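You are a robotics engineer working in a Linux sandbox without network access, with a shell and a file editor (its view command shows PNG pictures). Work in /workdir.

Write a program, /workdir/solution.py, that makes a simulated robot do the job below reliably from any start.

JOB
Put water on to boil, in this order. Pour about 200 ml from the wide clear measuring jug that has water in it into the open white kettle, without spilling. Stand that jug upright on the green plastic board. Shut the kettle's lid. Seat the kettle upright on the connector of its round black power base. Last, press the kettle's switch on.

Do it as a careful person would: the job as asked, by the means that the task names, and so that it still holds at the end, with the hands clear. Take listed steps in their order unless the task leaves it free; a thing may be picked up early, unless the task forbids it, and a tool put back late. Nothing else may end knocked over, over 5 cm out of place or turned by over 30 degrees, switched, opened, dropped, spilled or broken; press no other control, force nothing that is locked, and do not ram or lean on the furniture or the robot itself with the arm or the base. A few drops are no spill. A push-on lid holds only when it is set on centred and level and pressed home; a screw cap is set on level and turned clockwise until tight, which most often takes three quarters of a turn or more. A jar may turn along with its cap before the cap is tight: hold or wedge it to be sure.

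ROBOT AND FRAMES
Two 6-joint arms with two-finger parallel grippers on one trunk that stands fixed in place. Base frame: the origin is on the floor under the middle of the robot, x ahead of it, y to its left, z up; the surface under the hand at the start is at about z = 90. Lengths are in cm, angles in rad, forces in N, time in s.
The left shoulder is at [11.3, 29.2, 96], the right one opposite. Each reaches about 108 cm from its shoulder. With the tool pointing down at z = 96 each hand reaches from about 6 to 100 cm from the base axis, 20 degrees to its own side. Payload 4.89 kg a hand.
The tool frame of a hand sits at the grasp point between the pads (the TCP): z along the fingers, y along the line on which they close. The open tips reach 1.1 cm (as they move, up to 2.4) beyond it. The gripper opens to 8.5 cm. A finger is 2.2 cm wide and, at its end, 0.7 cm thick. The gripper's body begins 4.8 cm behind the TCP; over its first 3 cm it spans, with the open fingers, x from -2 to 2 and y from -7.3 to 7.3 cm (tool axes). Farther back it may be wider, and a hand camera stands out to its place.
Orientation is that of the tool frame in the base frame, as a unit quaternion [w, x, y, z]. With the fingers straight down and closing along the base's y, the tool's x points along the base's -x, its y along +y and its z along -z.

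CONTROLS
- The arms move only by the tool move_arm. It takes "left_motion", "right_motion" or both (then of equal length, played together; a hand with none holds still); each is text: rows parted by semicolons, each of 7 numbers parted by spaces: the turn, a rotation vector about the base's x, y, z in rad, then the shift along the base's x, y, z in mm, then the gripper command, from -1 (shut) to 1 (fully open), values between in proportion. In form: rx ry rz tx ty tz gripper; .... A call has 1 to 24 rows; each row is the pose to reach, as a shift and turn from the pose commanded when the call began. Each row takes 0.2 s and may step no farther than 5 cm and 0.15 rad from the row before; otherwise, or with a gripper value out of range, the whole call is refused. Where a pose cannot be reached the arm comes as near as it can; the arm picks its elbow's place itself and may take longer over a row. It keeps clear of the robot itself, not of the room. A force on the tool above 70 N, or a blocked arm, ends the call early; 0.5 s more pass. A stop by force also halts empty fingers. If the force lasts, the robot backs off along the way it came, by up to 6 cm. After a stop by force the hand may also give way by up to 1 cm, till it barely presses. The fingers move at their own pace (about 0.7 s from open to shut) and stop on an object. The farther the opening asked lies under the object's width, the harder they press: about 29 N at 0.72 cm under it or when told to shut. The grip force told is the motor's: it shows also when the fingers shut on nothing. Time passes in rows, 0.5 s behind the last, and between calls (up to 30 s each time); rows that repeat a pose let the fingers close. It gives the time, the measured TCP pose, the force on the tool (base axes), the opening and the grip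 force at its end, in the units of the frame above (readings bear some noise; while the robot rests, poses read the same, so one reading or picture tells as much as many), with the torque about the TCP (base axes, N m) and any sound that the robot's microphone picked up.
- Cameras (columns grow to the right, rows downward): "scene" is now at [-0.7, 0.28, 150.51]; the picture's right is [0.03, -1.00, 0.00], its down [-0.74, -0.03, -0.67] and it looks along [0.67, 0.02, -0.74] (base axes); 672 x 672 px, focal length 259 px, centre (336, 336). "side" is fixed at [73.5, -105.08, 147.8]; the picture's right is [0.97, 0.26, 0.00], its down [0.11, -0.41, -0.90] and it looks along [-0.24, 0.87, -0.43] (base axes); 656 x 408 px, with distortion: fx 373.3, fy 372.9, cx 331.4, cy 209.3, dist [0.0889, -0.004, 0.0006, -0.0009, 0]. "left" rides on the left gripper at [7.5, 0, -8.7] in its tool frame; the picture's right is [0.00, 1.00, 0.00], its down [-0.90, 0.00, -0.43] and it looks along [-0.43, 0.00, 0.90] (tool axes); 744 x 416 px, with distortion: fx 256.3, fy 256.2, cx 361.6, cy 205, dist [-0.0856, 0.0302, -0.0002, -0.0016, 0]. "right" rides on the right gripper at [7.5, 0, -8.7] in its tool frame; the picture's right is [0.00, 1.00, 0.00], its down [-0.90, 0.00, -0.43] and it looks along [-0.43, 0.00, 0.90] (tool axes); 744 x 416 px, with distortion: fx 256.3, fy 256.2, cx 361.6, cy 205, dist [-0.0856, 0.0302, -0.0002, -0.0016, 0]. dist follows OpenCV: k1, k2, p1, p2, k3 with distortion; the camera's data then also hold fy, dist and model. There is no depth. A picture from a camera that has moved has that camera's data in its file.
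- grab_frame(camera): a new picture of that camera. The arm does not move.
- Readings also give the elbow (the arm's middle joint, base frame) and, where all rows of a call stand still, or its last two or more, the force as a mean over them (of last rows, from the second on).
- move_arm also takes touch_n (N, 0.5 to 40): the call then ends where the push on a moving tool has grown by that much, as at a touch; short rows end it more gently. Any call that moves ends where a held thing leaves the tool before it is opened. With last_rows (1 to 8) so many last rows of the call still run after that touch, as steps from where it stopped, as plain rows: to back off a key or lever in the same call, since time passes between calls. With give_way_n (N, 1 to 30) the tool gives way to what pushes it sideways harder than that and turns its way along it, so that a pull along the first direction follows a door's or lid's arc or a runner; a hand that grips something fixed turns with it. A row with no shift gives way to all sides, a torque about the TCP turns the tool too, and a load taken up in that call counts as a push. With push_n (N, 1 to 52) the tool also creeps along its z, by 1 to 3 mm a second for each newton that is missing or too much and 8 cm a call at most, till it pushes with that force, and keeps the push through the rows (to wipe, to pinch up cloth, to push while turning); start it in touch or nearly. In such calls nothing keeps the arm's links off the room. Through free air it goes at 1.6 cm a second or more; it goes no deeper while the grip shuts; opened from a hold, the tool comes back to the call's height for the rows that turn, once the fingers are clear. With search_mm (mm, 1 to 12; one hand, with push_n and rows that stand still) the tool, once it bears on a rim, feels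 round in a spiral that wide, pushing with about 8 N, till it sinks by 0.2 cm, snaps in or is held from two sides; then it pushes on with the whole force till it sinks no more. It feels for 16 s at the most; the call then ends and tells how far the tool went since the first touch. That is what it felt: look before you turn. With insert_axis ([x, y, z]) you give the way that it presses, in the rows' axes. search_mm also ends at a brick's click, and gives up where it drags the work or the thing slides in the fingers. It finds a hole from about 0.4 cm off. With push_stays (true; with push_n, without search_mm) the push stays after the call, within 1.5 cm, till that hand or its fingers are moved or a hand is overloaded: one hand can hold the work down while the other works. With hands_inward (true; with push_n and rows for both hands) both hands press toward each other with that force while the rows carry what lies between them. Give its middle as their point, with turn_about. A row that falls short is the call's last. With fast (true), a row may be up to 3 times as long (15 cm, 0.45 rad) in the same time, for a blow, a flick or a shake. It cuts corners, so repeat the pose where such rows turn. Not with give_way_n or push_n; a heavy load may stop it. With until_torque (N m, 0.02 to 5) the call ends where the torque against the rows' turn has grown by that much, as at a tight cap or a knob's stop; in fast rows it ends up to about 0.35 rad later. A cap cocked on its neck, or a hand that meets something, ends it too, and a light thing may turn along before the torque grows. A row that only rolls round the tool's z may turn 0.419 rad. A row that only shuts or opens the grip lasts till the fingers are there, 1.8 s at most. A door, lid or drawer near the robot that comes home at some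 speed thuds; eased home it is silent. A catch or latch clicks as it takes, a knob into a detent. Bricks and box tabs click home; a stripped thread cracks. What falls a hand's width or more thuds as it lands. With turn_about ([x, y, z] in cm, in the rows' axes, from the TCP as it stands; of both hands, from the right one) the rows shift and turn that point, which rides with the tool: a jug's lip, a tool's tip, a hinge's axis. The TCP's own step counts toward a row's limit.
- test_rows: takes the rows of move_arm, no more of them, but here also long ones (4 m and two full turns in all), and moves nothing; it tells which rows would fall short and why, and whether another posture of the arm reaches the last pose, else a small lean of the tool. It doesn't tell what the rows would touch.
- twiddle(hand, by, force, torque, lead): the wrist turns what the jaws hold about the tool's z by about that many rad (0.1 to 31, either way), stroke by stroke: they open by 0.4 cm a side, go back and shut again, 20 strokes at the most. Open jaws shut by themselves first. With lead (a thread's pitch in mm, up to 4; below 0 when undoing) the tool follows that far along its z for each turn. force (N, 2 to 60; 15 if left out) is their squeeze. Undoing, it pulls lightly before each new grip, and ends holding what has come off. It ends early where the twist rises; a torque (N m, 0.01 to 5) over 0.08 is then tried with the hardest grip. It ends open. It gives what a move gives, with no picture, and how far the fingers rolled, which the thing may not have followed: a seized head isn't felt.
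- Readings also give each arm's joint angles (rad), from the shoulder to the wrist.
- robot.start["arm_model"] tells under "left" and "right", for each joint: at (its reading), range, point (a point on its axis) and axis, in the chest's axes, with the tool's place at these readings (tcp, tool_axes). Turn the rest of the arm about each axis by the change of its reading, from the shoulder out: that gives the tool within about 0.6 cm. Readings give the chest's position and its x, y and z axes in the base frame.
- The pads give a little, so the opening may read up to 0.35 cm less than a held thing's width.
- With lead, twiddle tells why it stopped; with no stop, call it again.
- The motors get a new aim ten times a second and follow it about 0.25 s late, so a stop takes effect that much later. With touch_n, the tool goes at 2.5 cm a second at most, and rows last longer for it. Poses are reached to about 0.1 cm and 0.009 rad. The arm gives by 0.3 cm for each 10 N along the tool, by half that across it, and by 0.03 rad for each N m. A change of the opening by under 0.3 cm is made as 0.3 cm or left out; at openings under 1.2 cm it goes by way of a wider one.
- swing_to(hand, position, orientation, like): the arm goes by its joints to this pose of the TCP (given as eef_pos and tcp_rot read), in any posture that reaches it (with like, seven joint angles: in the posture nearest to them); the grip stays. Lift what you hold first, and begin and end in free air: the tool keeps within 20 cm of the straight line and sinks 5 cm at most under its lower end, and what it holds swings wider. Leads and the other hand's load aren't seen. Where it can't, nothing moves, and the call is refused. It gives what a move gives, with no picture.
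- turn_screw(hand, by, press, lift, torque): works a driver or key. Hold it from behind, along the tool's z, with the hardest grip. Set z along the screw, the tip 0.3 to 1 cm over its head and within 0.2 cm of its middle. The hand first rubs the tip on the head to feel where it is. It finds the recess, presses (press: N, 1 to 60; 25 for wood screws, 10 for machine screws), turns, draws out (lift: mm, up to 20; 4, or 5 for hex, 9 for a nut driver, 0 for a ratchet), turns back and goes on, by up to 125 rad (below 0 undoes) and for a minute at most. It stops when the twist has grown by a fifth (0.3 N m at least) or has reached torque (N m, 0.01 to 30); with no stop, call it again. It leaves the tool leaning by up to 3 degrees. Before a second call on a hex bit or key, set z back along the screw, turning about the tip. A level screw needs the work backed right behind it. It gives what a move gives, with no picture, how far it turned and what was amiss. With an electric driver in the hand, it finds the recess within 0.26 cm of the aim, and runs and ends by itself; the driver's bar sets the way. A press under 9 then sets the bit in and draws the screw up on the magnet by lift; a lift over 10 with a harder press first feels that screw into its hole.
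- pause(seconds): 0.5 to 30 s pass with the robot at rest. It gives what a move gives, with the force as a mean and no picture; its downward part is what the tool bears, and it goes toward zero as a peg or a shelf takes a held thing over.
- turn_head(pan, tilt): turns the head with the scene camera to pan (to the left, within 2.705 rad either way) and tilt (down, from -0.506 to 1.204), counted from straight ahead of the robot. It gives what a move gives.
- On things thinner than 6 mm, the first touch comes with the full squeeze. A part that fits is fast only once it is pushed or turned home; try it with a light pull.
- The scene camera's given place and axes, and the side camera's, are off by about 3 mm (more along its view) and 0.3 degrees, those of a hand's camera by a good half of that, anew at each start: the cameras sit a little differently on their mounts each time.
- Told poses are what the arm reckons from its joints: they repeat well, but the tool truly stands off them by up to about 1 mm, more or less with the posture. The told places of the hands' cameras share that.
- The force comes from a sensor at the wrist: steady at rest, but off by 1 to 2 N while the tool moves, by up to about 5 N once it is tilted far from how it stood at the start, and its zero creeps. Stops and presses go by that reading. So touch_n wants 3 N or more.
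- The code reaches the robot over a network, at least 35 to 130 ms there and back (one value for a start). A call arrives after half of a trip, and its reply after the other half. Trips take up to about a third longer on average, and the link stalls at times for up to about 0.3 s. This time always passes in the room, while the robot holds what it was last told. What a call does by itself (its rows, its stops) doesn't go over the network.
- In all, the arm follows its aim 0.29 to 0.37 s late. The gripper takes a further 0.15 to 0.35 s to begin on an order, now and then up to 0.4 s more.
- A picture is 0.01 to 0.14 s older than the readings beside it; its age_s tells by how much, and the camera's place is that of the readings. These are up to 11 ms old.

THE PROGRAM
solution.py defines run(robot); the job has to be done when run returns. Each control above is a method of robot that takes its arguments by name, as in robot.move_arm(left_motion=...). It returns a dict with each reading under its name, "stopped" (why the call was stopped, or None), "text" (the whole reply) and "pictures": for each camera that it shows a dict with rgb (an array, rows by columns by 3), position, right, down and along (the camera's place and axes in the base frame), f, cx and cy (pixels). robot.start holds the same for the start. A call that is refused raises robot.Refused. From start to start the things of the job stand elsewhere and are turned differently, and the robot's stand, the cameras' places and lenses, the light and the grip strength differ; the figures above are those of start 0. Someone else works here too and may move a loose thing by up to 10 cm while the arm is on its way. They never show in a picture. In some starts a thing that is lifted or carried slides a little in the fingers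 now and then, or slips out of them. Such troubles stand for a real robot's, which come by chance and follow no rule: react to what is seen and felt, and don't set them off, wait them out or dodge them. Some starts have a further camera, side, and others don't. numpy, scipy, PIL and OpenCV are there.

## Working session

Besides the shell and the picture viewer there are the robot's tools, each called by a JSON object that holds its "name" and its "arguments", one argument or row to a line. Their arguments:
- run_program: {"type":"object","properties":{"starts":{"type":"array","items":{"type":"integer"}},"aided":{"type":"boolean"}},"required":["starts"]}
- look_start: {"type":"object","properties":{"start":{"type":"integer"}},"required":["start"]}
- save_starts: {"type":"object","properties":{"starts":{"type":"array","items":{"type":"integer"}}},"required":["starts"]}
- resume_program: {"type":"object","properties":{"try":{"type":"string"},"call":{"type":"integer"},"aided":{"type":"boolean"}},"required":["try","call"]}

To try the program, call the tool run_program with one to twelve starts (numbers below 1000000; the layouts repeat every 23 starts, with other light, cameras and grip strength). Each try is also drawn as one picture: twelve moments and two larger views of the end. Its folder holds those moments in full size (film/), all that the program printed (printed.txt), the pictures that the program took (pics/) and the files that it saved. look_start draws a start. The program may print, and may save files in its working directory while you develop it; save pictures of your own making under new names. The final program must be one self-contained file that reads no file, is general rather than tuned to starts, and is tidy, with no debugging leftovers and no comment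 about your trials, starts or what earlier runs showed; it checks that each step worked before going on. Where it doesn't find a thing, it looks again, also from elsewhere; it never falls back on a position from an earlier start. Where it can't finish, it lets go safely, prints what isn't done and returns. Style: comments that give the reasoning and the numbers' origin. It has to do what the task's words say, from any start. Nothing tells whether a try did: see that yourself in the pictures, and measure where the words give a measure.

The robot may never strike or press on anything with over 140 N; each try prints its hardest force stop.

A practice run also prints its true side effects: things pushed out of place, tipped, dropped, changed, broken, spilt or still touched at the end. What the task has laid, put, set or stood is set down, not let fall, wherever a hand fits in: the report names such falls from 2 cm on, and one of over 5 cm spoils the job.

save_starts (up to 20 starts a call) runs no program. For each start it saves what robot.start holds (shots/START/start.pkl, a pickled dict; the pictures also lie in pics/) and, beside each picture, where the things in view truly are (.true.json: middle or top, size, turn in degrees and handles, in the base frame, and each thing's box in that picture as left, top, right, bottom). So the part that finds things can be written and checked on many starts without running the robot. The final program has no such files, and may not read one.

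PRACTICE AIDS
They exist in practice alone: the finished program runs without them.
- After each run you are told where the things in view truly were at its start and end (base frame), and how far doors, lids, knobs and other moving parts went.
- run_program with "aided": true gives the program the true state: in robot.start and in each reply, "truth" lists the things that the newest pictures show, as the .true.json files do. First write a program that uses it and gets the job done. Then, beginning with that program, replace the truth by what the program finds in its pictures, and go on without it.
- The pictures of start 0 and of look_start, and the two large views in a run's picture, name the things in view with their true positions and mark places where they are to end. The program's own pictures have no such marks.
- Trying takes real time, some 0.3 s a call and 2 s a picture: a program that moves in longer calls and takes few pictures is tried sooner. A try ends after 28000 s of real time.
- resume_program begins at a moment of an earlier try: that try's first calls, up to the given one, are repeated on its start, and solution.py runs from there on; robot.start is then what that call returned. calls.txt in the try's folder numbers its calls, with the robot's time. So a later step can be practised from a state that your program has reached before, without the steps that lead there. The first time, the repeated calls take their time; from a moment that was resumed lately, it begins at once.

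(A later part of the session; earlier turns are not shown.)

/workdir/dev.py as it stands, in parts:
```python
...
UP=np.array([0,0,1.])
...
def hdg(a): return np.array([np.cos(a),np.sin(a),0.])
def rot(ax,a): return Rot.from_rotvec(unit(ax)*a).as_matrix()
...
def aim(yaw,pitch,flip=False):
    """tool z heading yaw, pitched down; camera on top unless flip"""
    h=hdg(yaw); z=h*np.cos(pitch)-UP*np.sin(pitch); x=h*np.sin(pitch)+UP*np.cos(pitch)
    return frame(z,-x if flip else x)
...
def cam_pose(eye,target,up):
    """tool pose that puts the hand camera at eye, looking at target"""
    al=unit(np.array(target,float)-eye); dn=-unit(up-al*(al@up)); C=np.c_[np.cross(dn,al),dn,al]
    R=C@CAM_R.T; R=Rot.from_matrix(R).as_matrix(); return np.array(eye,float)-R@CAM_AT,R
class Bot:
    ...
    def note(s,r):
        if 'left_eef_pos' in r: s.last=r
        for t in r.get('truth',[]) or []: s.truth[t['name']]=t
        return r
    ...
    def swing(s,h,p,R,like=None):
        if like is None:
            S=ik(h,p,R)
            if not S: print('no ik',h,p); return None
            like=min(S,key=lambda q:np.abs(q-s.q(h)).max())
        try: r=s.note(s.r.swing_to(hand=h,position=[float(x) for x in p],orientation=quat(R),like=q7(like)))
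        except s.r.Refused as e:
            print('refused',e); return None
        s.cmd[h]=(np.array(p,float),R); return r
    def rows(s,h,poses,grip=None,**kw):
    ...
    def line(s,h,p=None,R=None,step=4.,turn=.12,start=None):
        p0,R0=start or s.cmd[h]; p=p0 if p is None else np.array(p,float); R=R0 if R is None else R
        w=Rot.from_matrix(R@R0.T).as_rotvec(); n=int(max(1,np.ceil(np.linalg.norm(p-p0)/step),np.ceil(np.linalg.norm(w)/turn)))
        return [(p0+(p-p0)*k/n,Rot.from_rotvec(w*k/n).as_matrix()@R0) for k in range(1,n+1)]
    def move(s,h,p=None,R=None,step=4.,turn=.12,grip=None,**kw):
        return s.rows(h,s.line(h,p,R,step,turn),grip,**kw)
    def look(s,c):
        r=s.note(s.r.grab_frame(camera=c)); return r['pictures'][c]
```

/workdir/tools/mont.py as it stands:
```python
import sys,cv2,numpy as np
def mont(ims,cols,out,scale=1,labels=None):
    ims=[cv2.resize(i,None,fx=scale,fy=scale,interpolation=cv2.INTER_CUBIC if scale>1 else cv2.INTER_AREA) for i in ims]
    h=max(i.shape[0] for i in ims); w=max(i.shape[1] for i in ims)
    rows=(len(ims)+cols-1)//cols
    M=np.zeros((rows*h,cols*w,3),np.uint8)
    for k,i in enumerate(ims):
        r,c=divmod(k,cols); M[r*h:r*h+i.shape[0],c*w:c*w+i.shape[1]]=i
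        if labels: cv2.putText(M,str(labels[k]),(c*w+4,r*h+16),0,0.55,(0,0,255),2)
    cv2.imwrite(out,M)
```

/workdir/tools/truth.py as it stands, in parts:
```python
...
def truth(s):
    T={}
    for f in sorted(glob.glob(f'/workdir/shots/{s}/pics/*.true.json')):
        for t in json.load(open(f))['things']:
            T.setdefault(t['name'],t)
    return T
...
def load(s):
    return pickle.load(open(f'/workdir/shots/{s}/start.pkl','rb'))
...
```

View /workdir/viz/a.png

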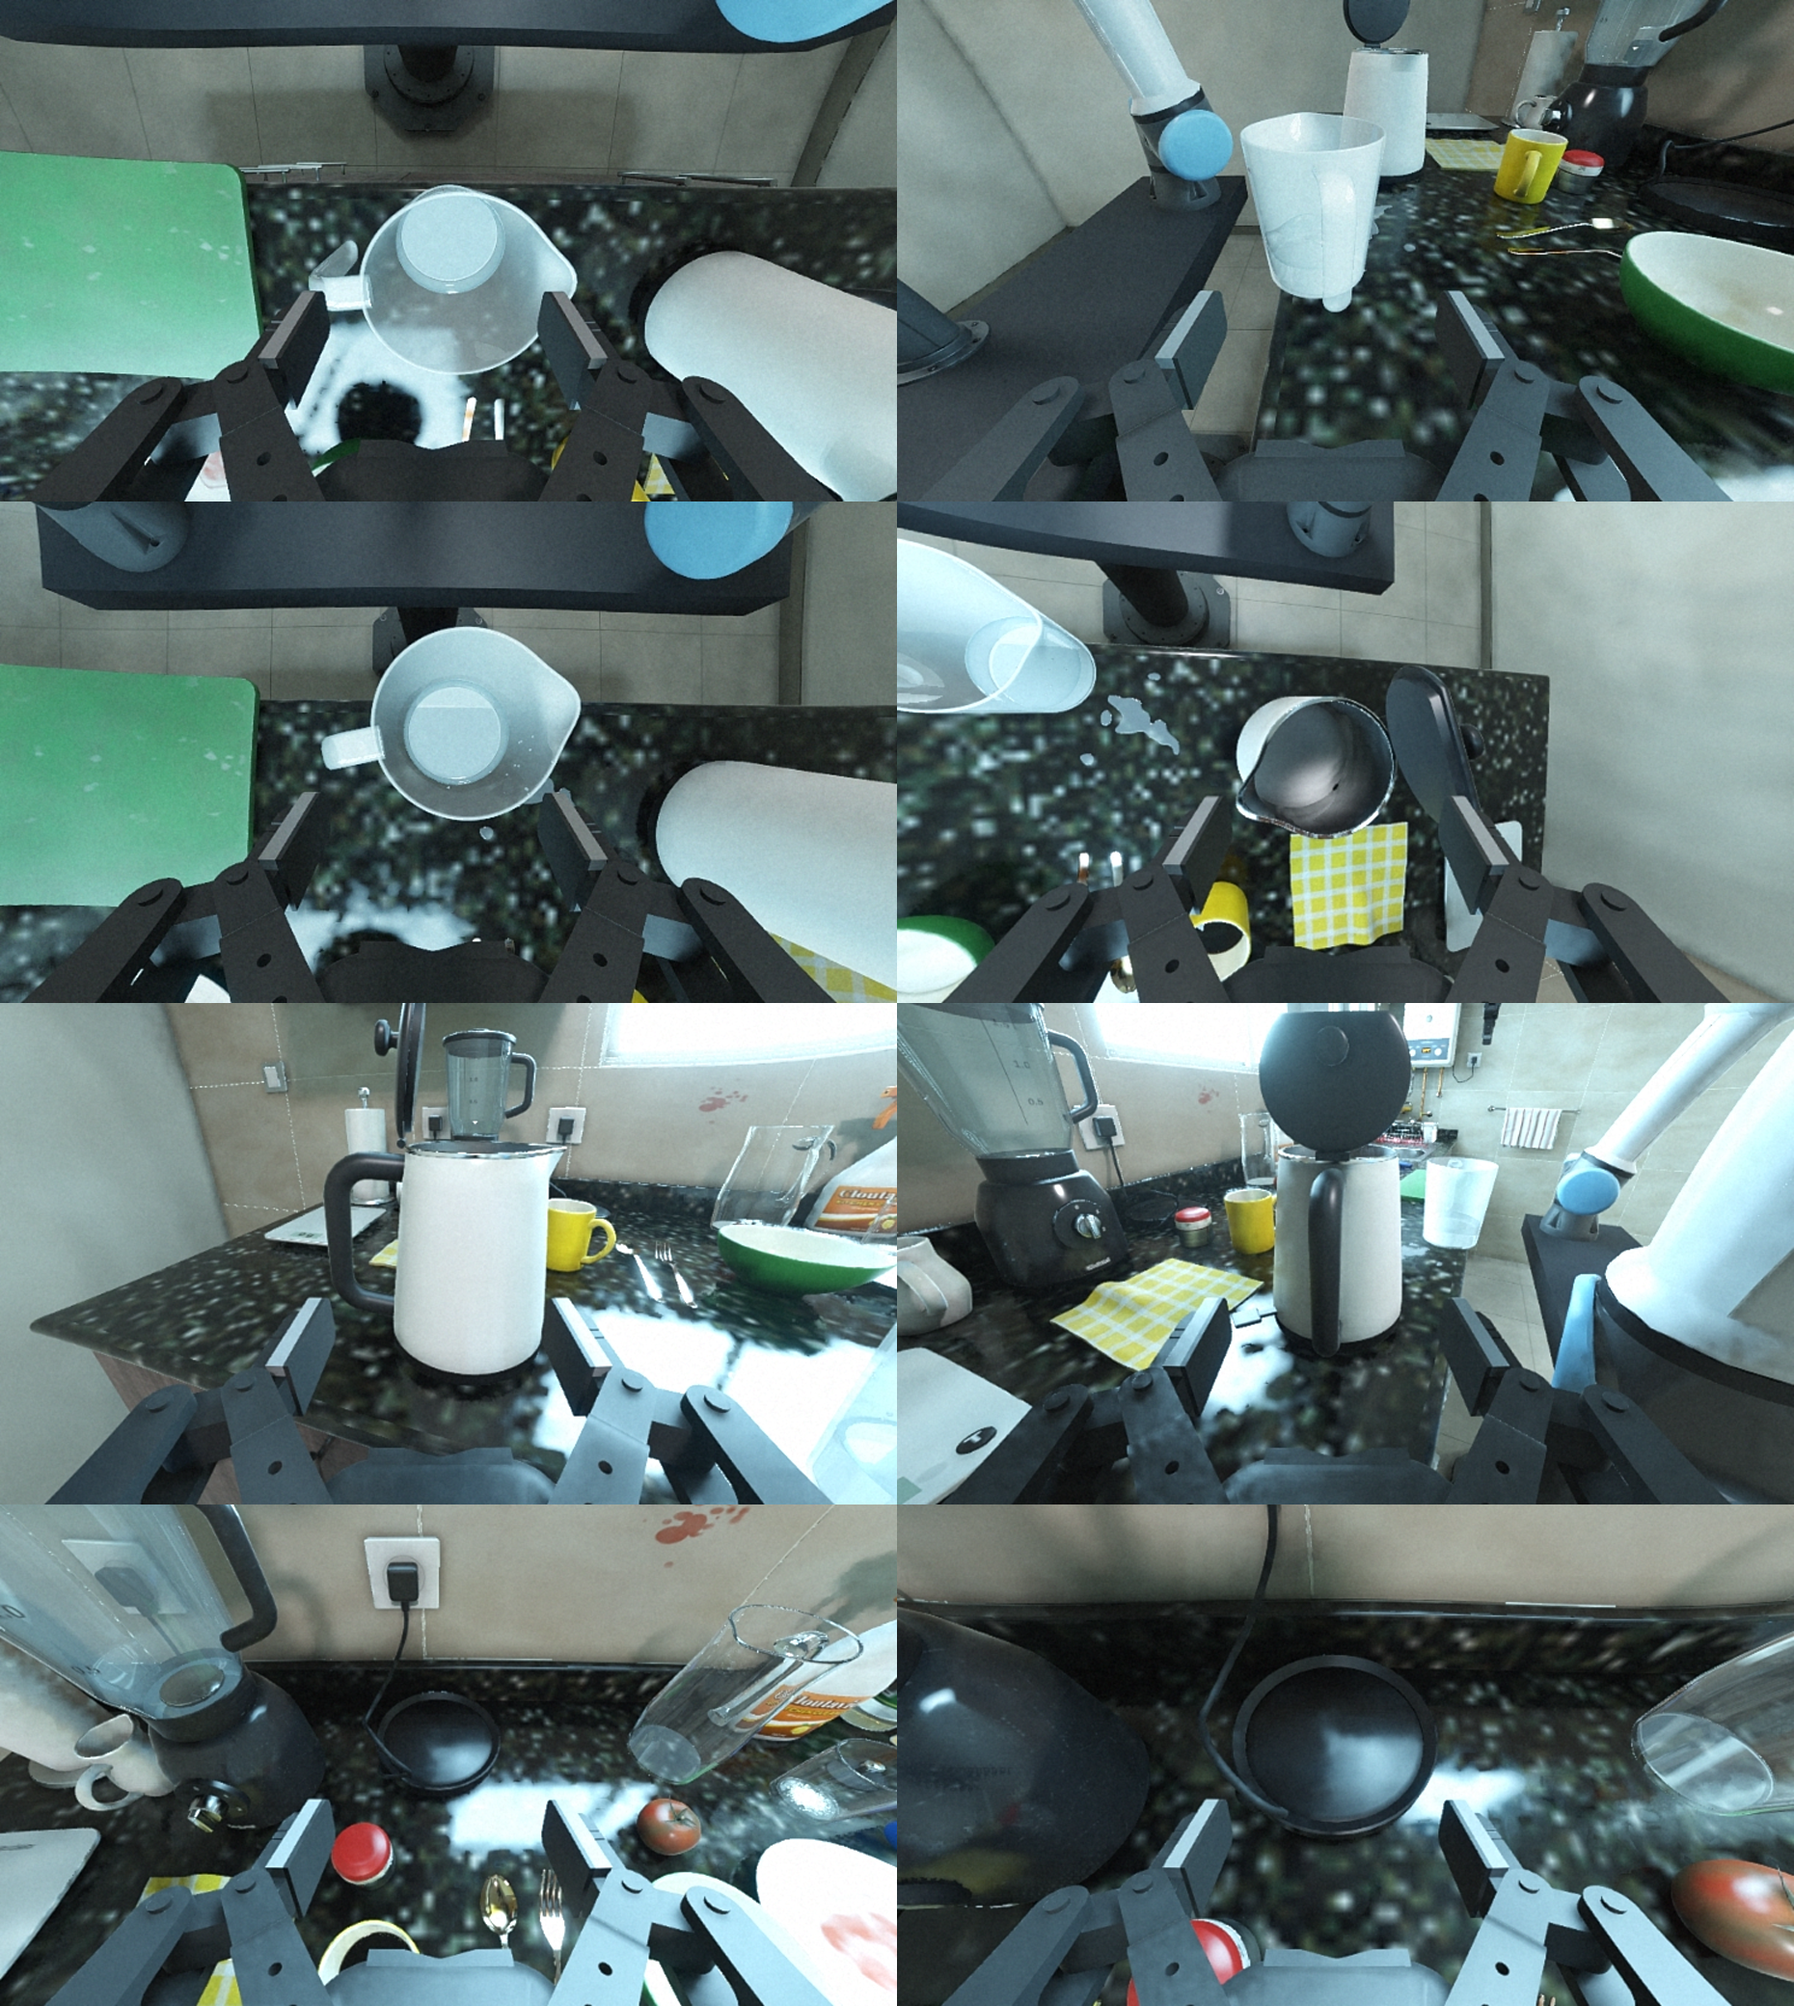

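```bash
cd /workdir; cat > tools/cam.py <<'E'
import json,cv2,numpy as np
def loadpic(path):
    path=path[:-4] if path.endswith('.png') else path
    c=json.load(open(path+'.json')); c={k:(np.array(v) if isinstance(v,list) else v) for k,v in c.items()}
    c['rgb']=cv2.imread(path+'.png')[:,:,::-1].copy(); return c
def project(c,P):
    d=np.asarray(P,float)-c['position']; z=d@c['along']; z=np.where(z>1,z,np.nan); x=d@c['right']/z; y=d@c['down']/z
    if 'dist' in c:
        k1,k2,p1,p2,k3=c['dist']; r=x*x+y*y; g=1+k1*r+k2*r*r+k3*r**3
        x,y=x*g+2*p1*x*y+p2*(r+2*x*x),y*g+p1*(r+2*y*y)+2*p2*x*y
    return np.stack([c['f']*x+c['cx'],c.get('fy',c['f'])*y+c['cy']],-1)
def ray(c,u,v):
    K=np.array([[c['f'],0,c['cx']],[0,c.get('fy',c['f']),c['cy']],[0,0,1]])
    x,y=cv2.undistortPointsIter(np.array([[[u,v]]],float),K,np.array(c.get('dist',np.zeros(5)),float),None,None,(3,50,1e-9))[0,0]
    d=c['along']+x*c['right']+y*c['down']; return d/np.linalg.norm(d)
def onz(c,u,v,z):
    d=ray(c,u,v); return c['position']+d*(z-c['position'][2])/d[2]
def rect(c,o,ax,ay,xr,yr,s=20,grid=2,gamma=1):
    X,Y=np.meshgrid(np.arange(xr[0],xr[1],1/s),np.arange(yr[1],yr[0],-1/s))
    uv=project(c,np.array(o)+X[...,None]*ax+Y[...,None]*ay).astype(np.float32)
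    im=cv2.remap(c['rgb'][:,:,::-1].copy(),uv[...,0],uv[...,1],cv2.INTER_CUBIC)
    im=(255*(im/255.)**gamma).astype(np.uint8)
    if grid:
        ov=im.copy()
        for x in range(int(np.ceil(xr[0]/grid))*grid,int(xr[1])+1,grid):
            u=int(round((x-xr[0])*s)); cv2.line(ov,(u,0),(u,9999),(0,0,255),1); cv2.putText(im,str(x),(u+1,im.shape[0]-3),0,.38,(0,255,255),1)
        for y in range(int(np.ceil(yr[0]/grid))*grid,int(yr[1])+1,grid):
            v=int(round((yr[1]-y)*s)); cv2.line(ov,(0,v),(9999,v),(0,0,255),1); cv2.putText(im,str(y),(1,v-2),0,.38,(0,255,255),1)
        im=cv2.addWeighted(im,.72,ov,.28,0)
    return im
E
python3 -c "
import sys; sys.path.insert(0,'tools')
from mont import *; from cam import *; from dev import *
P='runs/003_start0/pics/'
h=hdg(np.radians(110)); k=np.array([47.4,36.9,90])-3.1*h
a=rect(loadpic(P+'022_left'),k,h,UP,(-11,16),(-2,33),20,gamma=.6)
b=rect(loadpic(P+'017_left'),k+UP*19.6,h,np.cross(UP,h),(-11,16),(-12,12),20,gamma=.6)
hj=hdg(np.radians(-78)); j=np.array([38.1,2.8,90])-1.45*hj
c=rect(loadpic(P+'011_right'),j+UP*14.5,hj,np.cross(UP,hj),(-10,12),(-9,9),25)
d=rect(loadpic(P+'037_left'),[98.9,17.9,92.3],-np.cross(UP,hdg(0)),hdg(0),(-13,13),(-12,12),20,gamma=.5)
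mont([a,b,c,d],4,'viz/a.png')
"
```

```text
(no output)
```

View /workdir/viz/a.png

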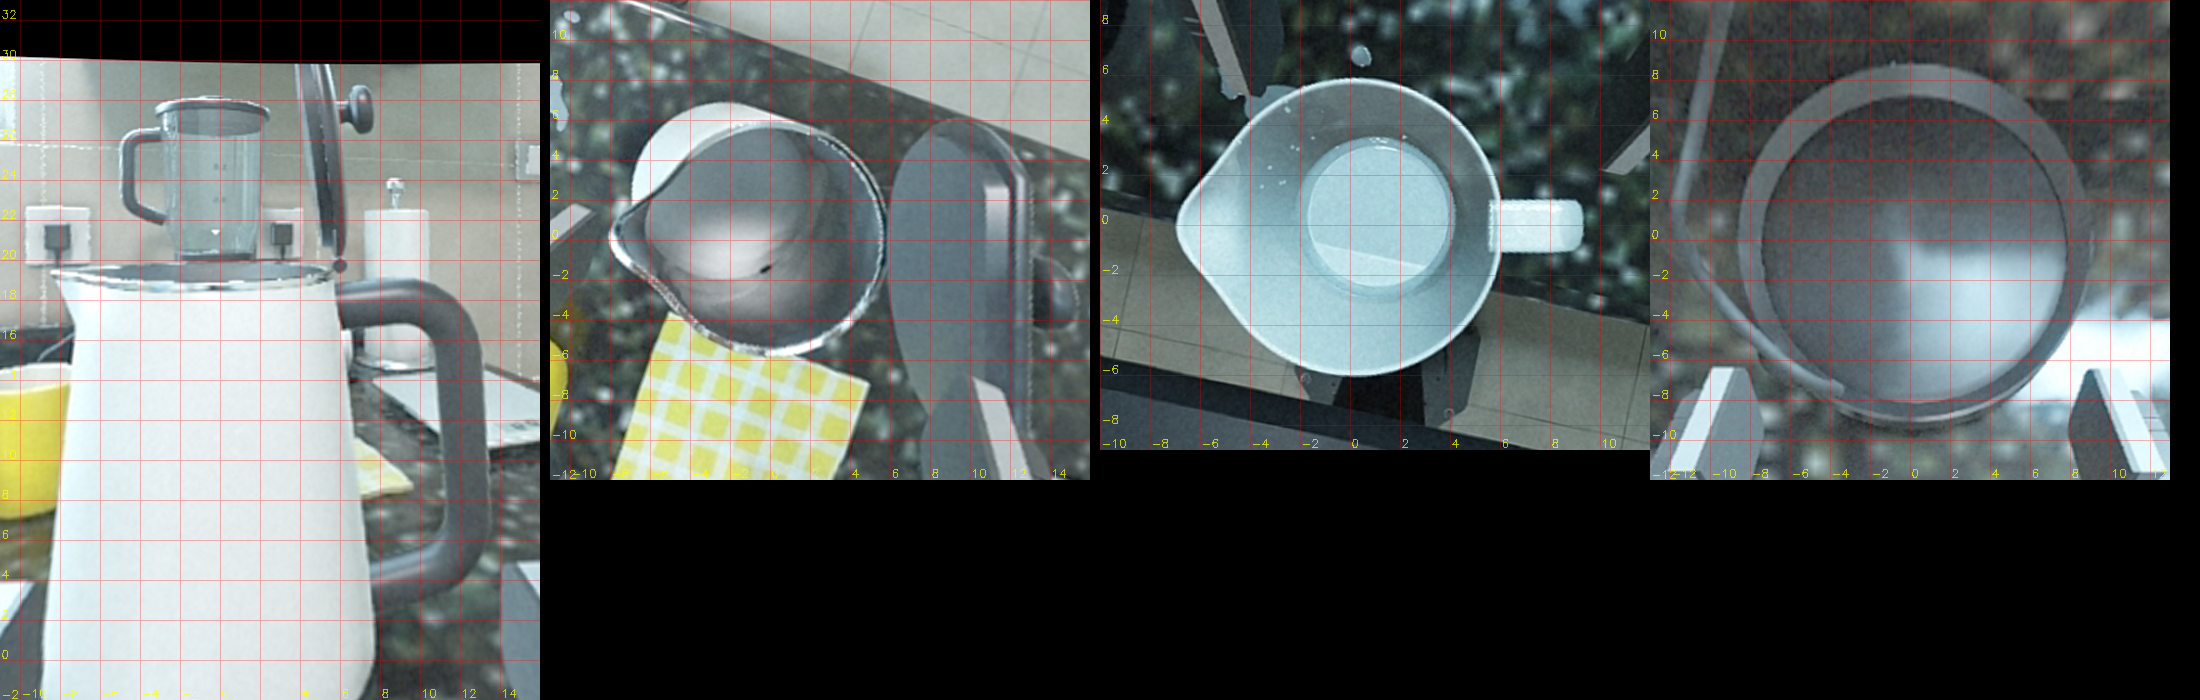

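```bash
cd /workdir; cat >> dev.py <<'E'
def jug_of(T):
    t=T['measuring jug']; c=np.array(t['centre']); h=np.array(t['handles'][0])-c; y=np.arctan2(h[1],h[0])
    return np.array([*(c-1.45*hdg(y))[:2],t['foot_top_z'][0]]),y
def kettle_of(T):
    t=T['kettle']; c=np.array(t['centre']); h=np.array(t['handles'][0])-c; y=np.arctan2(h[1],h[0])
    return np.array([*(c-3.1*hdg(y))[:2],t['foot_top_z'][0]]),y
def weigh(b,h,t=1.0,tag=''):
    r=b.note(b.r.pause(seconds=t))
    print('W',tag,r['time'],{k.replace(h+'_',''):v for k,v in r.items() if k.startswith(h) and ('force' in k or 'torque' in k or 'width' in k)}, 'sag',np.round(np.degrees(Rot.from_matrix(b.pose(h)[1]@b.cmd[h][1].T).as_rotvec()),2),np.round(b.pose(h)[0]-b.cmd[h][0],2))
    return r
def show(b,n):
    t=b.truth.get(n); print('   T',{k:v for k,v in t.items() if k not in('box','size','name')})
E
cat > solution.py <<'E'
import sys,os,time
sys.path.insert(0,'/workdir')
from dev import *
def run(robot):
    b=Bot(robot); T=b.truth; H='right'
    j,jy=jug_of(T); k,ky=kettle_of(T)
    b.move('left',[40,45,140])
    R=aim(jy+np.pi,np.radians(45)); g=j+9.6*hdg(jy)+UP*10.5
    b.swing(H,g-R[:,2]*10+UP*14,R)
    b.move(H,g-R[:,2]*8,grip=0.2); b.look(H)
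    r=weigh(b,H,1,'empty'); print(r['text'])
    weigh(b,H,3,'empty')
    b.move(H,g,step=2); b.look(H)
    b.move(H,g,grip=-1); weigh(b,H,1,'shut'); b.look(H)
    b.move(H,g+UP*3,step=.7); weigh(b,H,1,'lift'); b.look(H); show(b,'measuring jug')
    weigh(b,H,5,'lift'); b.look(H); show(b,'measuring jug')
    # side view
    R2=aim(np.pi,np.radians(45)); 
    b.move(H,g+UP*20,step=1.5)
    b.move(H,np.array([55,-8,135.]),R2,step=1.5,turn=.06); weigh(b,H,1,'turned')
    p,Rc=cam_pose([47,14,134],[47,-8,130],UP)
    b.swing('left',p+[0,8,0],Rc); b.move('left',p); b.look('left'); show(b,'measuring jug')
    b.move('left',p+[0,0,-6]); b.look('left')
    b.move('left',p+[0,12,4])
    p,Rc=cam_pose(k+[8,22,40],k+[0,0,22],UP); b.swing('left',p+[0,0,6],Rc)
    R3=aim(ky,np.radians(45)); lip=R.T@(j-7*hdg(jy)+UP*14.5-g)
    L=k-2*hdg(ky)+UP*(19.6+6)
    b.move(H,L-6*hdg(ky)+UP*4-R3@lip,R3,step=1.5,turn=.06); weigh(b,H,1,'before')
    side=np.cross(UP,hdg(ky))
    def pose(a):
        Ra=rot(side,np.radians(a))@R3; s=max(0,1-a/45); return L+s*(-6*hdg(ky)+UP*4)-Ra@lip,Ra
    b.rows(H,[pose(a) for a in np.arange(3,46,3)]); weigh(b,H,1,45); b.look(H); show(b,'measuring jug')
    for a0 in range(45,72,3):
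        b.rows(H,[pose(a) for a in np.arange(a0+.5,a0+3.1,.5)]); weigh(b,H,.5,a0+3); weigh(b,H,2,a0+3)
        if a0%6==3: b.look(H); show(b,'measuring jug')
    b.look('left')
    b.rows(H,[pose(a) for a in np.arange(70,-1,-2)]); weigh(b,H,1,'after'); b.look(H); show(b,'measuring jug')
    c=np.array(T['plastic board']['centre'])
    b.move(H,c+UP*25+9.6*hdg(jy),R,step=1.5,turn=.06)
    b.move(H,c+UP*13+9.6*hdg(jy),R,step=2); weigh(b,H,1,'above')
    b.move(H,c+UP*9+9.6*hdg(jy),R,step=.3,touch_n=3); weigh(b,H,1,'down')
    b.move(H,grip=0.2); weigh(b,H,1,'open')
    b.move(H,b.cmd[H][0]-R[:,2]*10); weigh(b,H,1,'empty'); b.look(H)
E
```

```text
(no output)
```

{"name": "run_program", "arguments": {
  "starts": [0],
  "aided": true
}}

```text
start 0: the program ran to its end; ended at 136 s after 80 calls; force stops 0; side effects: spilled 226 ml or g; spilled 35 ml, which were soaked up; something was spilt; picture: runs/004_start0/film.png
truly, at the start (base frame, cm): measuring jug middle [39.3, 2.1, 97.2], turned -85.0 degrees; kettle middle [47.4, 36.9, 99.8], turned 110.0 degrees; plastic board middle [44.0, -36.7, 90.5], turned -93.0 degrees; kettle lid middle [46.6, 38.9, 115.6], turned to 81.8 degrees (shut 0.0, open 82.0); kettle base middle [98.9, 17.9, 91.1], turned 24.0 degrees; kettle switch middle [55.6, 42.4, 92.2], turned to 0.0 degrees (shut 0.0, open 14.0)
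truly, at the end (base frame, cm): measuring jug middle [45.1, -35.2, 98.3], turned -111.0 degrees; kettle middle [47.4, 36.7, 99.8], turned 110.0 degrees; plastic board middle [44.0, -36.7, 90.5], turned -93.0 degrees; kettle lid middle [48.3, 34.0, 109.9], turned to -0.0 degrees (shut 0.0, open 82.0); kettle base middle [98.9, 17.9, 91.1], turned 24.0 degrees; kettle switch middle [55.7, 42.2, 92.2], turned to 0.0 degrees (shut 0.0, open 14.0); dish brush middle [72.0, -65.0, 92.0], turned 0.0 degrees; top drawer middle [57.5, -31.6, 77.4], slid to 0.0 (shut 0.0, open 42.0); blender lid middle [93.0, 42.0, 126.2], turned -90.0 degrees; dish cloth middle [69.5, 42.8, 90.3], its own corners [[60.0, 52.2, 90.3], [60.1, 33.3, 90.3], [78.9, 33.6, 90.3], [78.7, 52.0, 90.3]], 100% lying open; blender speed dial middle [83.7, 42.0, 98.5], turned to 0.0 degrees (shut 0.0, open 120.0); blender jug middle [93.0, 39.5, 115.3], turned -90.0 degrees; used mug middle [81.0, -43.5, 94.7], turned -140.0 degrees; kitchen scale middle [73.0, 68.0, 90.9], turned -87.0 degrees; used side plate middle [73.0, -27.0, 91.0], turned -90.0 degrees
truly, parts that move: kettle lid turns from 0 (shut) to 82 (open) degrees: 81.8 at the start, -0 to 81.8 on the way, -0 at the end; kettle switch turns from 0 (shut) to 14 (open) degrees: 0 at the start, 0 to 0 on the way, 0 at the end; top drawer slides from 0 (shut) to 420 (open) mm: 0 at the start, 0 to 0 on the way, 0 at the end; blender speed dial turns from 0 (shut) to 120 (open) degrees: 0 at the start, 0 to 0 on the way, 0 at the end; dial turns from 0 (shut) to 355 (open) degrees: 0 at the start, 0 to 0 on the way, 0 at the end; kitchen scale tare button slides from 0 (shut) to 2 (open) mm: -0 at the start, -0 to -0 on the way, -0 at the end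; second drawer slides from 0 (shut) to 420 (open) mm: 0 at the start, 0 to 0 on the way, 0 at the end
'gripper_width': 2.16, 'grasp_force': 28.6} sag [ 10.79 -19.73  -9.63] [-4.1  -0.48 -4.89]
   T {'centre': [52.4, 16.8, 116.8], 'yaw': 146.0, 'tilt': 108, 'foot_top_z': [104.8, 128.8], 'handles': [[49.2, 19.6, 123.7]]}
W 69 96.4 {'contact_force': [-0.6, 0.2, -1.7], 'mean force': [-0.54, 0.43, -1.78], 'torque': [0.06, 0.0, -0.01], 'gripper_width': 2.16, 'grasp_force': 28.8} sag [ 13.17 -19.58  -8.85] [-3.99 -1.09 -5.41]
W 69 99.0 {'contact_force': [-0.4, 0.4, -1.8], 'mean force': [-0.54, 0.42, -1.8], 'torque': [0.03, 0.01, -0.02], 'gripper_width': 2.16, 'grasp_force': 28.9} sag [ 13.17 -19.58  -8.85] [-3.99 -1.09 -5.41]
W 72 101.4 {'contact_force': [-0.5, 1.2, -1.3], 'mean force': [-0.45, 0.9, -1.21], 'torque': [-0.03, 0.04, -0.07], 'gripper_width': 2.16, 'grasp_force': 28.3} sag [ 15.35 -19.46  -7.95] [-3.92 -1.8  -5.85]
W 72 103.9 {'contact_force': [-0.4, 0.8, -1.2], 'mean force': [-0.44, 0.86, -1.21], 'torque': [0.0, 0.05, -0.05], 'gripper_width': 2.16, 'grasp_force': 28.4} sag [ 15.35 -19.46  -7.95] [-3.92 -1.8  -5.85]
   T {'centre': [52.2, 16.7, 117.1], 'yaw': 145.0, 'tilt': 109, 'foot_top_z': [104.9, 129.2], 'handles': [[48.9, 19.6, 123.8]]}
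W after 114.3 {'contact_force': [-1.8, -3.1, -4.0], 'mean force': [-1.79, -3.01, -4.13], 'torque': [0.5, -0.16, -0.17], 'gripper_width': 2.16, 'grasp_force': 28.7} sag [  7.02   2.73 -24.97] [-3.95 -1.84 -5.86]
   T {'centre': [53.1, 14.5, 101.3], 'yaw': -93.0, 'tilt': 41, 'foot_top_z': [90.0, 112.7], 'handles': [[52.8, 8.9, 107.1]]}
W above 127.2 {'contact_force': [-3.3, -4.5, 0.6], 'mean force': [-3.4, -4.78, 0.99], 'torque': [0.99, -0.39, -0.09], 'gripper_width': 2.21, 'grasp_force': 28.1} sag [  8.14   1.03 -24.92] [-3.94 -1.84 -5.74]
  stopped: stopped in row 3 (right hand): the force on the tool changed by as much as was asked; the commanded pose now lies on the row's line, as far along as the tool got
W down 129.9 {'contact_force': [-2.4, -2.9, -5.1], 'mean force': [-2.11, -2.79, -5.28], 'torque': [0.53, -0.29, -0.15], 'gripper_width': 2.21, 'grasp_force': 28.6} sag [-0.07  0.2   0.19] [0.   0.05 0.03]
W open 133.0 {'contact_force': [-2.0, -2.8, -3.6], 'mean force': [-1.92, -2.88, -3.58], 'torque': [0.67, -0.29, -0.1], 'gripper_width': 5.08, 'grasp_force': 0.0} sag [-0.01  0.11  0.16] [0.   0.05 0.03]
W empty 135.9 {'contact_force': [-2.0, -2.4, -4.1], 'mean force': [-1.96, -2.28, -3.93], 'torque': [0.68, -0.29, -0.11], 'gripper_width': 5.08, 'grasp_force': 0.0} sag [-0.06  0.08  0.03] [-0.03  0.06 -0.01]
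```

```bash
cd /workdir; grep -v "^right\|^left\|^chest\|^head" runs/004_start0/printed.txt | sed "s/'//g; s/contact_force/F/; s/gripper_width/w/; s/grasp_force/g/" | cut -c1-200 | head -32;  grep "^right" runs/004_start0/printed.txt; python3 -c "
import sys,glob; sys.path.insert(0,'tools')
from mont import *
F=sorted(f for f in glob.glob('runs/004_start0/pics/*.png') if '000_' not in f); print([f[-13:] for f in F])
mont([cv2.imread(f) for f in F[:9]],3,'viz/a.png',.8,[f[-13:] for f in F])
"
```

```text
W empty 6.6 {F: [-1.7, -3.6, -1.6], mean force: [-1.77, -3.63, -1.71], torque: [0.56, -0.16, -0.17], w: 5.13, g: 0.0} sag [0.11 0.03 0.01] [-0.02  0.    0.02]
time: 6.6
W empty 10.1 {F: [-1.8, -3.5, -1.8], mean force: [-1.81, -3.64, -1.71], torque: [0.57, -0.16, -0.18], w: 5.13, g: 0.0} sag [0.11 0.03 0.01] [-0.02  0.    0.02]
W shut 15.1 {F: [-2.0, -3.7, 1.2], mean force: [-1.87, -3.52, 1.05], torque: [0.56, -0.1, -0.15], w: 2.16, g: 28.9} sag [0.11 0.03 0.01] [ 0.02 -0.04  0.06]
W lift 18.5 {F: [-1.6, -3.0, -7.1], mean force: [-1.54, -3.08, -7.25], torque: [0.26, -0.17, -0.18], w: 2.16, g: 28.8} sag [-0.33 -0.06 -0.02] [-0.04  0.01 -0.03]
   T {centre: [39.3, 1.9, 99.1], yaw: -85.0, tilt: 8, foot_top_z: [90.7, 107.5], handles: [[40.0, -5.9, 100.9]]}
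W lift 24.1 {F: [-1.5, -3.6, -7.3], mean force: [-1.47, -3.31, -7.34], torque: [0.36, -0.15, -0.17], w: 2.16, g: 28.9} sag [ 0.04 -0.04 -0.02] [-0.03  0.02 -0.04]
   T {centre: [39.3, 1.9, 99.0], yaw: -85.0, tilt: 9, foot_top_z: [90.5, 107.4], handles: [[40.0, -5.9, 100.9]]}
W turned 34.5 {F: [0.1, -3.3, -2.8], mean force: [0.04, -3.31, -2.78], torque: [0.14, -0.44, -0.27], w: 2.16, g: 28.8} sag [  0.2   -0.05 -23.95] [-4.15  0.51 -4.03]
   T {centre: [43.8, -4.3, 126.1], yaw: -24.0, tilt: 11, foot_top_z: [117.3, 134.9], handles: [[50.9, -7.5, 128.4]]}
W before 49.6 {F: [-2.2, -3.2, -6.0], mean force: [-2.14, -3.07, -6.09], torque: [0.44, -0.22, -0.18], w: 2.16, g: 29.3} sag [  0.04  -0.21 -23.93] [-4.21  0.52 -4.07]
W 45 55.2 {F: [-0.1, 0.0, -2.4], mean force: [0.02, -0.1, -2.36], torque: [0.08, 0.0, 0.0], w: 2.16, g: 28.8} sag [  5.95 -15.86 -16.91] [-4.19  0.51 -3.99]
   T {centre: [52.7, 16.2, 111.6], yaw: 180.0, tilt: 91, foot_top_z: [101.5, 121.7], handles: [[50.4, 16.9, 119.3]]}
W 48 58.5 {F: [-0.5, -0.3, -2.6], mean force: [-0.38, -0.34, -2.62], torque: [0.11, -0.07, 0.01], w: 2.16, g: 28.7} sag [  5.92 -16.85 -16.02] [-4.23  0.54 -4.  ]
W 48 61.1 {F: [-0.3, -0.4, -2.7], mean force: [-0.39, -0.32, -2.61], torque: [0.14, -0.05, 0.02], w: 2.16, g: 29.0} sag [  5.92 -16.85 -16.02] [-4.23  0.54 -4.  ]
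   T {centre: [52.7, 16.2, 112.5], yaw: 170.0, tilt: 94, foot_top_z: [102.0, 123.1], handles: [[50.2, 17.3, 120.1]]}
W 51 64.2 {F: [-0.2, -0.3, -1.5], mean force: [-0.14, -0.28, -1.68], torque: [0.11, 0.04, 0.02], w: 2.16, g: 28.3} sag [  6.45 -17.79 -15.08] [-4.2   0.46 -4.03]
W 51 66.7 {F: [-0.1, -0.2, -1.6], mean force: [-0.13, -0.27, -1.65], torque: [0.11, 0.03, 0.01], w: 2.16, g: 28.9} sag [  6.45 -17.79 -15.08] [-4.2   0.46 -4.03]
W 54 69.7 {F: [0.3, -0.3, -2.0], mean force: [0.17, -0.11, -2.05], torque: [0.12, 0.07, 0.0], w: 2.16, g: 29.6} sag [  6.66 -18.33 -14.12] [-4.18  0.51 -4.03]
W 54 72.3 {F: [0.4, 0.0, -1.9], mean force: [0.15, -0.1, -2.05], torque: [0.08, 0.1, -0.02], w: 2.16, g: 28.6} sag [  6.66 -18.33 -14.12] [-4.18  0.51 -4.03]
   T {centre: [52.6, 16.4, 114.4], yaw: 157.0, tilt: 100, foot_top_z: [103.2, 125.6], handles: [[49.9, 18.3, 121.8]]}
W 57 75.4 {F: [0.7, 0.0, -2.1], mean force: [0.53, 0.07, -2.18], torque: [0.08, 0.13, -0.01], w: 2.16, g: 28.9} sag [  7.01 -18.78 -12.96] [-4.14  0.5  -4.02]
W 57 77.9 {F: [0.5, 0.1, -2.3], mean force: [0.51, 0.05, -2.18], torque: [0.07, 0.11, -0.02], w: 2.16, g: 29.2} sag [  7.01 -18.78 -12.96] [-4.14  0.5  -4.03]
W 60 80.9 {F: [-0.2, 1.1, -2.5], mean force: [-0.17, 1.05, -2.49], torque: [-0.07, -0.02, -0.07], w: 2.16, g: 28.6} sag [  6.9  -19.64 -11.88] [-4.21  0.55 -4.06]
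W 60 83.5 {F: [-0.4, 1.1, -2.5], mean force: [-0.22, 1.07, -2.51], torque: [-0.08, -0.02, -0.06], w: 2.16, g: 28.7} sag [  6.9  -19.64 -11.88] [-4.21  0.55 -4.06]
   T {centre: [52.5, 16.8, 116.2], yaw: 147.0, tilt: 105, foot_top_z: [104.4, 128.0], handles: [[49.5, 19.4, 123.3]]}
W 63 86.4 {F: [0.1, 1.4, -2.2], mean force: [-0.1, 1.35, -2.04], torque: [-0.1, 0.05, -0.09], w: 2.16, g: 29.2} sag [  8.51 -19.83 -10.97] [-4.2   0.13 -4.37]
W 63 89.0 {F: [0.0, 1.5, -1.9], mean force: [-0.07, 1.35, -2.04], torque: [-0.1, 0.06, -0.1], w: 2.16, g: 28.7} sag [  8.51 -19.83 -10.97] [-4.2   0.13 -4.37]
W 66 91.4 {F: [0.4, 0.6, -2.3], mean force: [0.29, 0.63, -2.37], torque: [0.0, 0.1, -0.05], w: 2.16, g: 29.0} sag [ 10.79 -19.73  -9.63] [-4.1  -0.48 -4.89]
W 66 93.9 {F: [0.3, 0.6, -2.5], mean force: [0.31, 0.6, -2.38], torque: [0.0, 0.05, -0.06], w: 2.16, g: 28.6} sag [ 10.79 -19.73  -9.63] [-4.1  -0.48 -4.89]
   T {centre: [52.4, 16.8, 116.8], yaw: 146.0, tilt: 108, foot_top_z: [104.8, 128.8], handles: [[49.2, 19.6, 123.7]]}
W 69 96.4 {F: [-0.6, 0.2, -1.7], mean force: [-0.54, 0.43, -1.78], torque: [0.06, 0.0, -0.01], w: 2.16, g: 28.8} sag [ 13.17 -19.58  -8.85] [-3.99 -1.09 -5.41]
right_eef_pos: [40.48, -11.65, 106.18]
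right_tcp_rot: [-0.283, 0.624, 0.681, 0.259]
right_contact_force: [-1.7, -3.6, -1.6]
right_mean force: [-1.77, -3.63, -1.71]
right_torque: [0.56, -0.16, -0.17]
right_gripper_width: 5.13
right_grasp_force: 0.0
right_joint angles: [-0.003, -0.264, 0.0, 2.168, 1.815, 0.789, 1.443]
right_elbow: [-4.98, -41.32, 137.02]
['004_right.png', '010_right.png', '013_right.png', '017_right.png', '020_right.png', '/029_left.png', '/031_left.png', '041_right.png', '046_right.png', '055_right.png', '064_right.png', '072_right.png', '081_right.png', '/082_left.png', '087_right.png', '101_right.png']
```

View /workdir/viz/a.png

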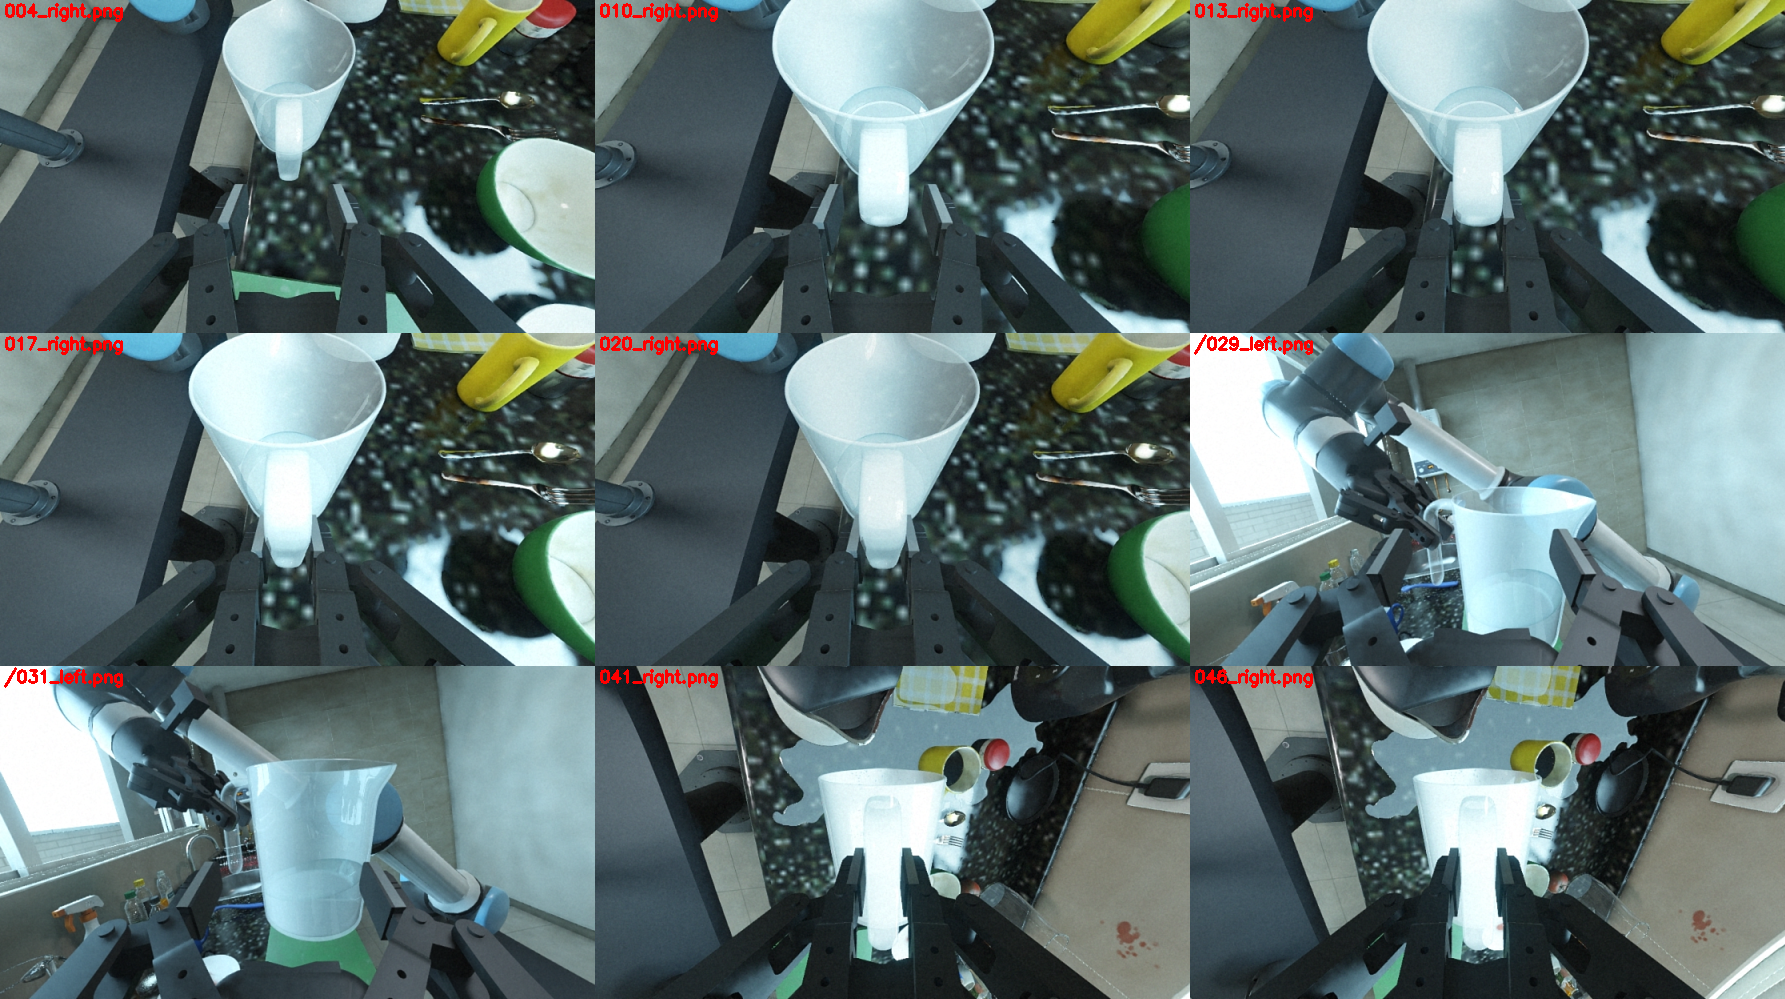

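```bash
cd /workdir; python3 -c "
import sys; sys.path.insert(0,'tools')
from mont import *; from cam import *; from dev import *
P='runs/004_start0/pics/'
c=np.array([43.8,-4.3,126.1]); hp=np.array([50.9,-7.5,128.4])
h=hdg(np.arctan2(*(hp-c)[[1,0]])); a=np.arcsin((hp-c)[2]/np.linalg.norm(hp-c))-np.arctan2(.75,8.0); print(np.degrees(a))
ax=h*np.cos(a)+UP*np.sin(a); up=-h*np.sin(a)+UP*np.cos(a); o=c-1.6*ax-7.25*up
ims=[rect(loadpic(P+n),o,ax,up,(-9,13),(-2,17),36,grid=1,gamma=1.3) for n in ('029_left','031_left')]
mont(ims,2,'viz/a.png')
"
```

```text
11.097800981302848
```

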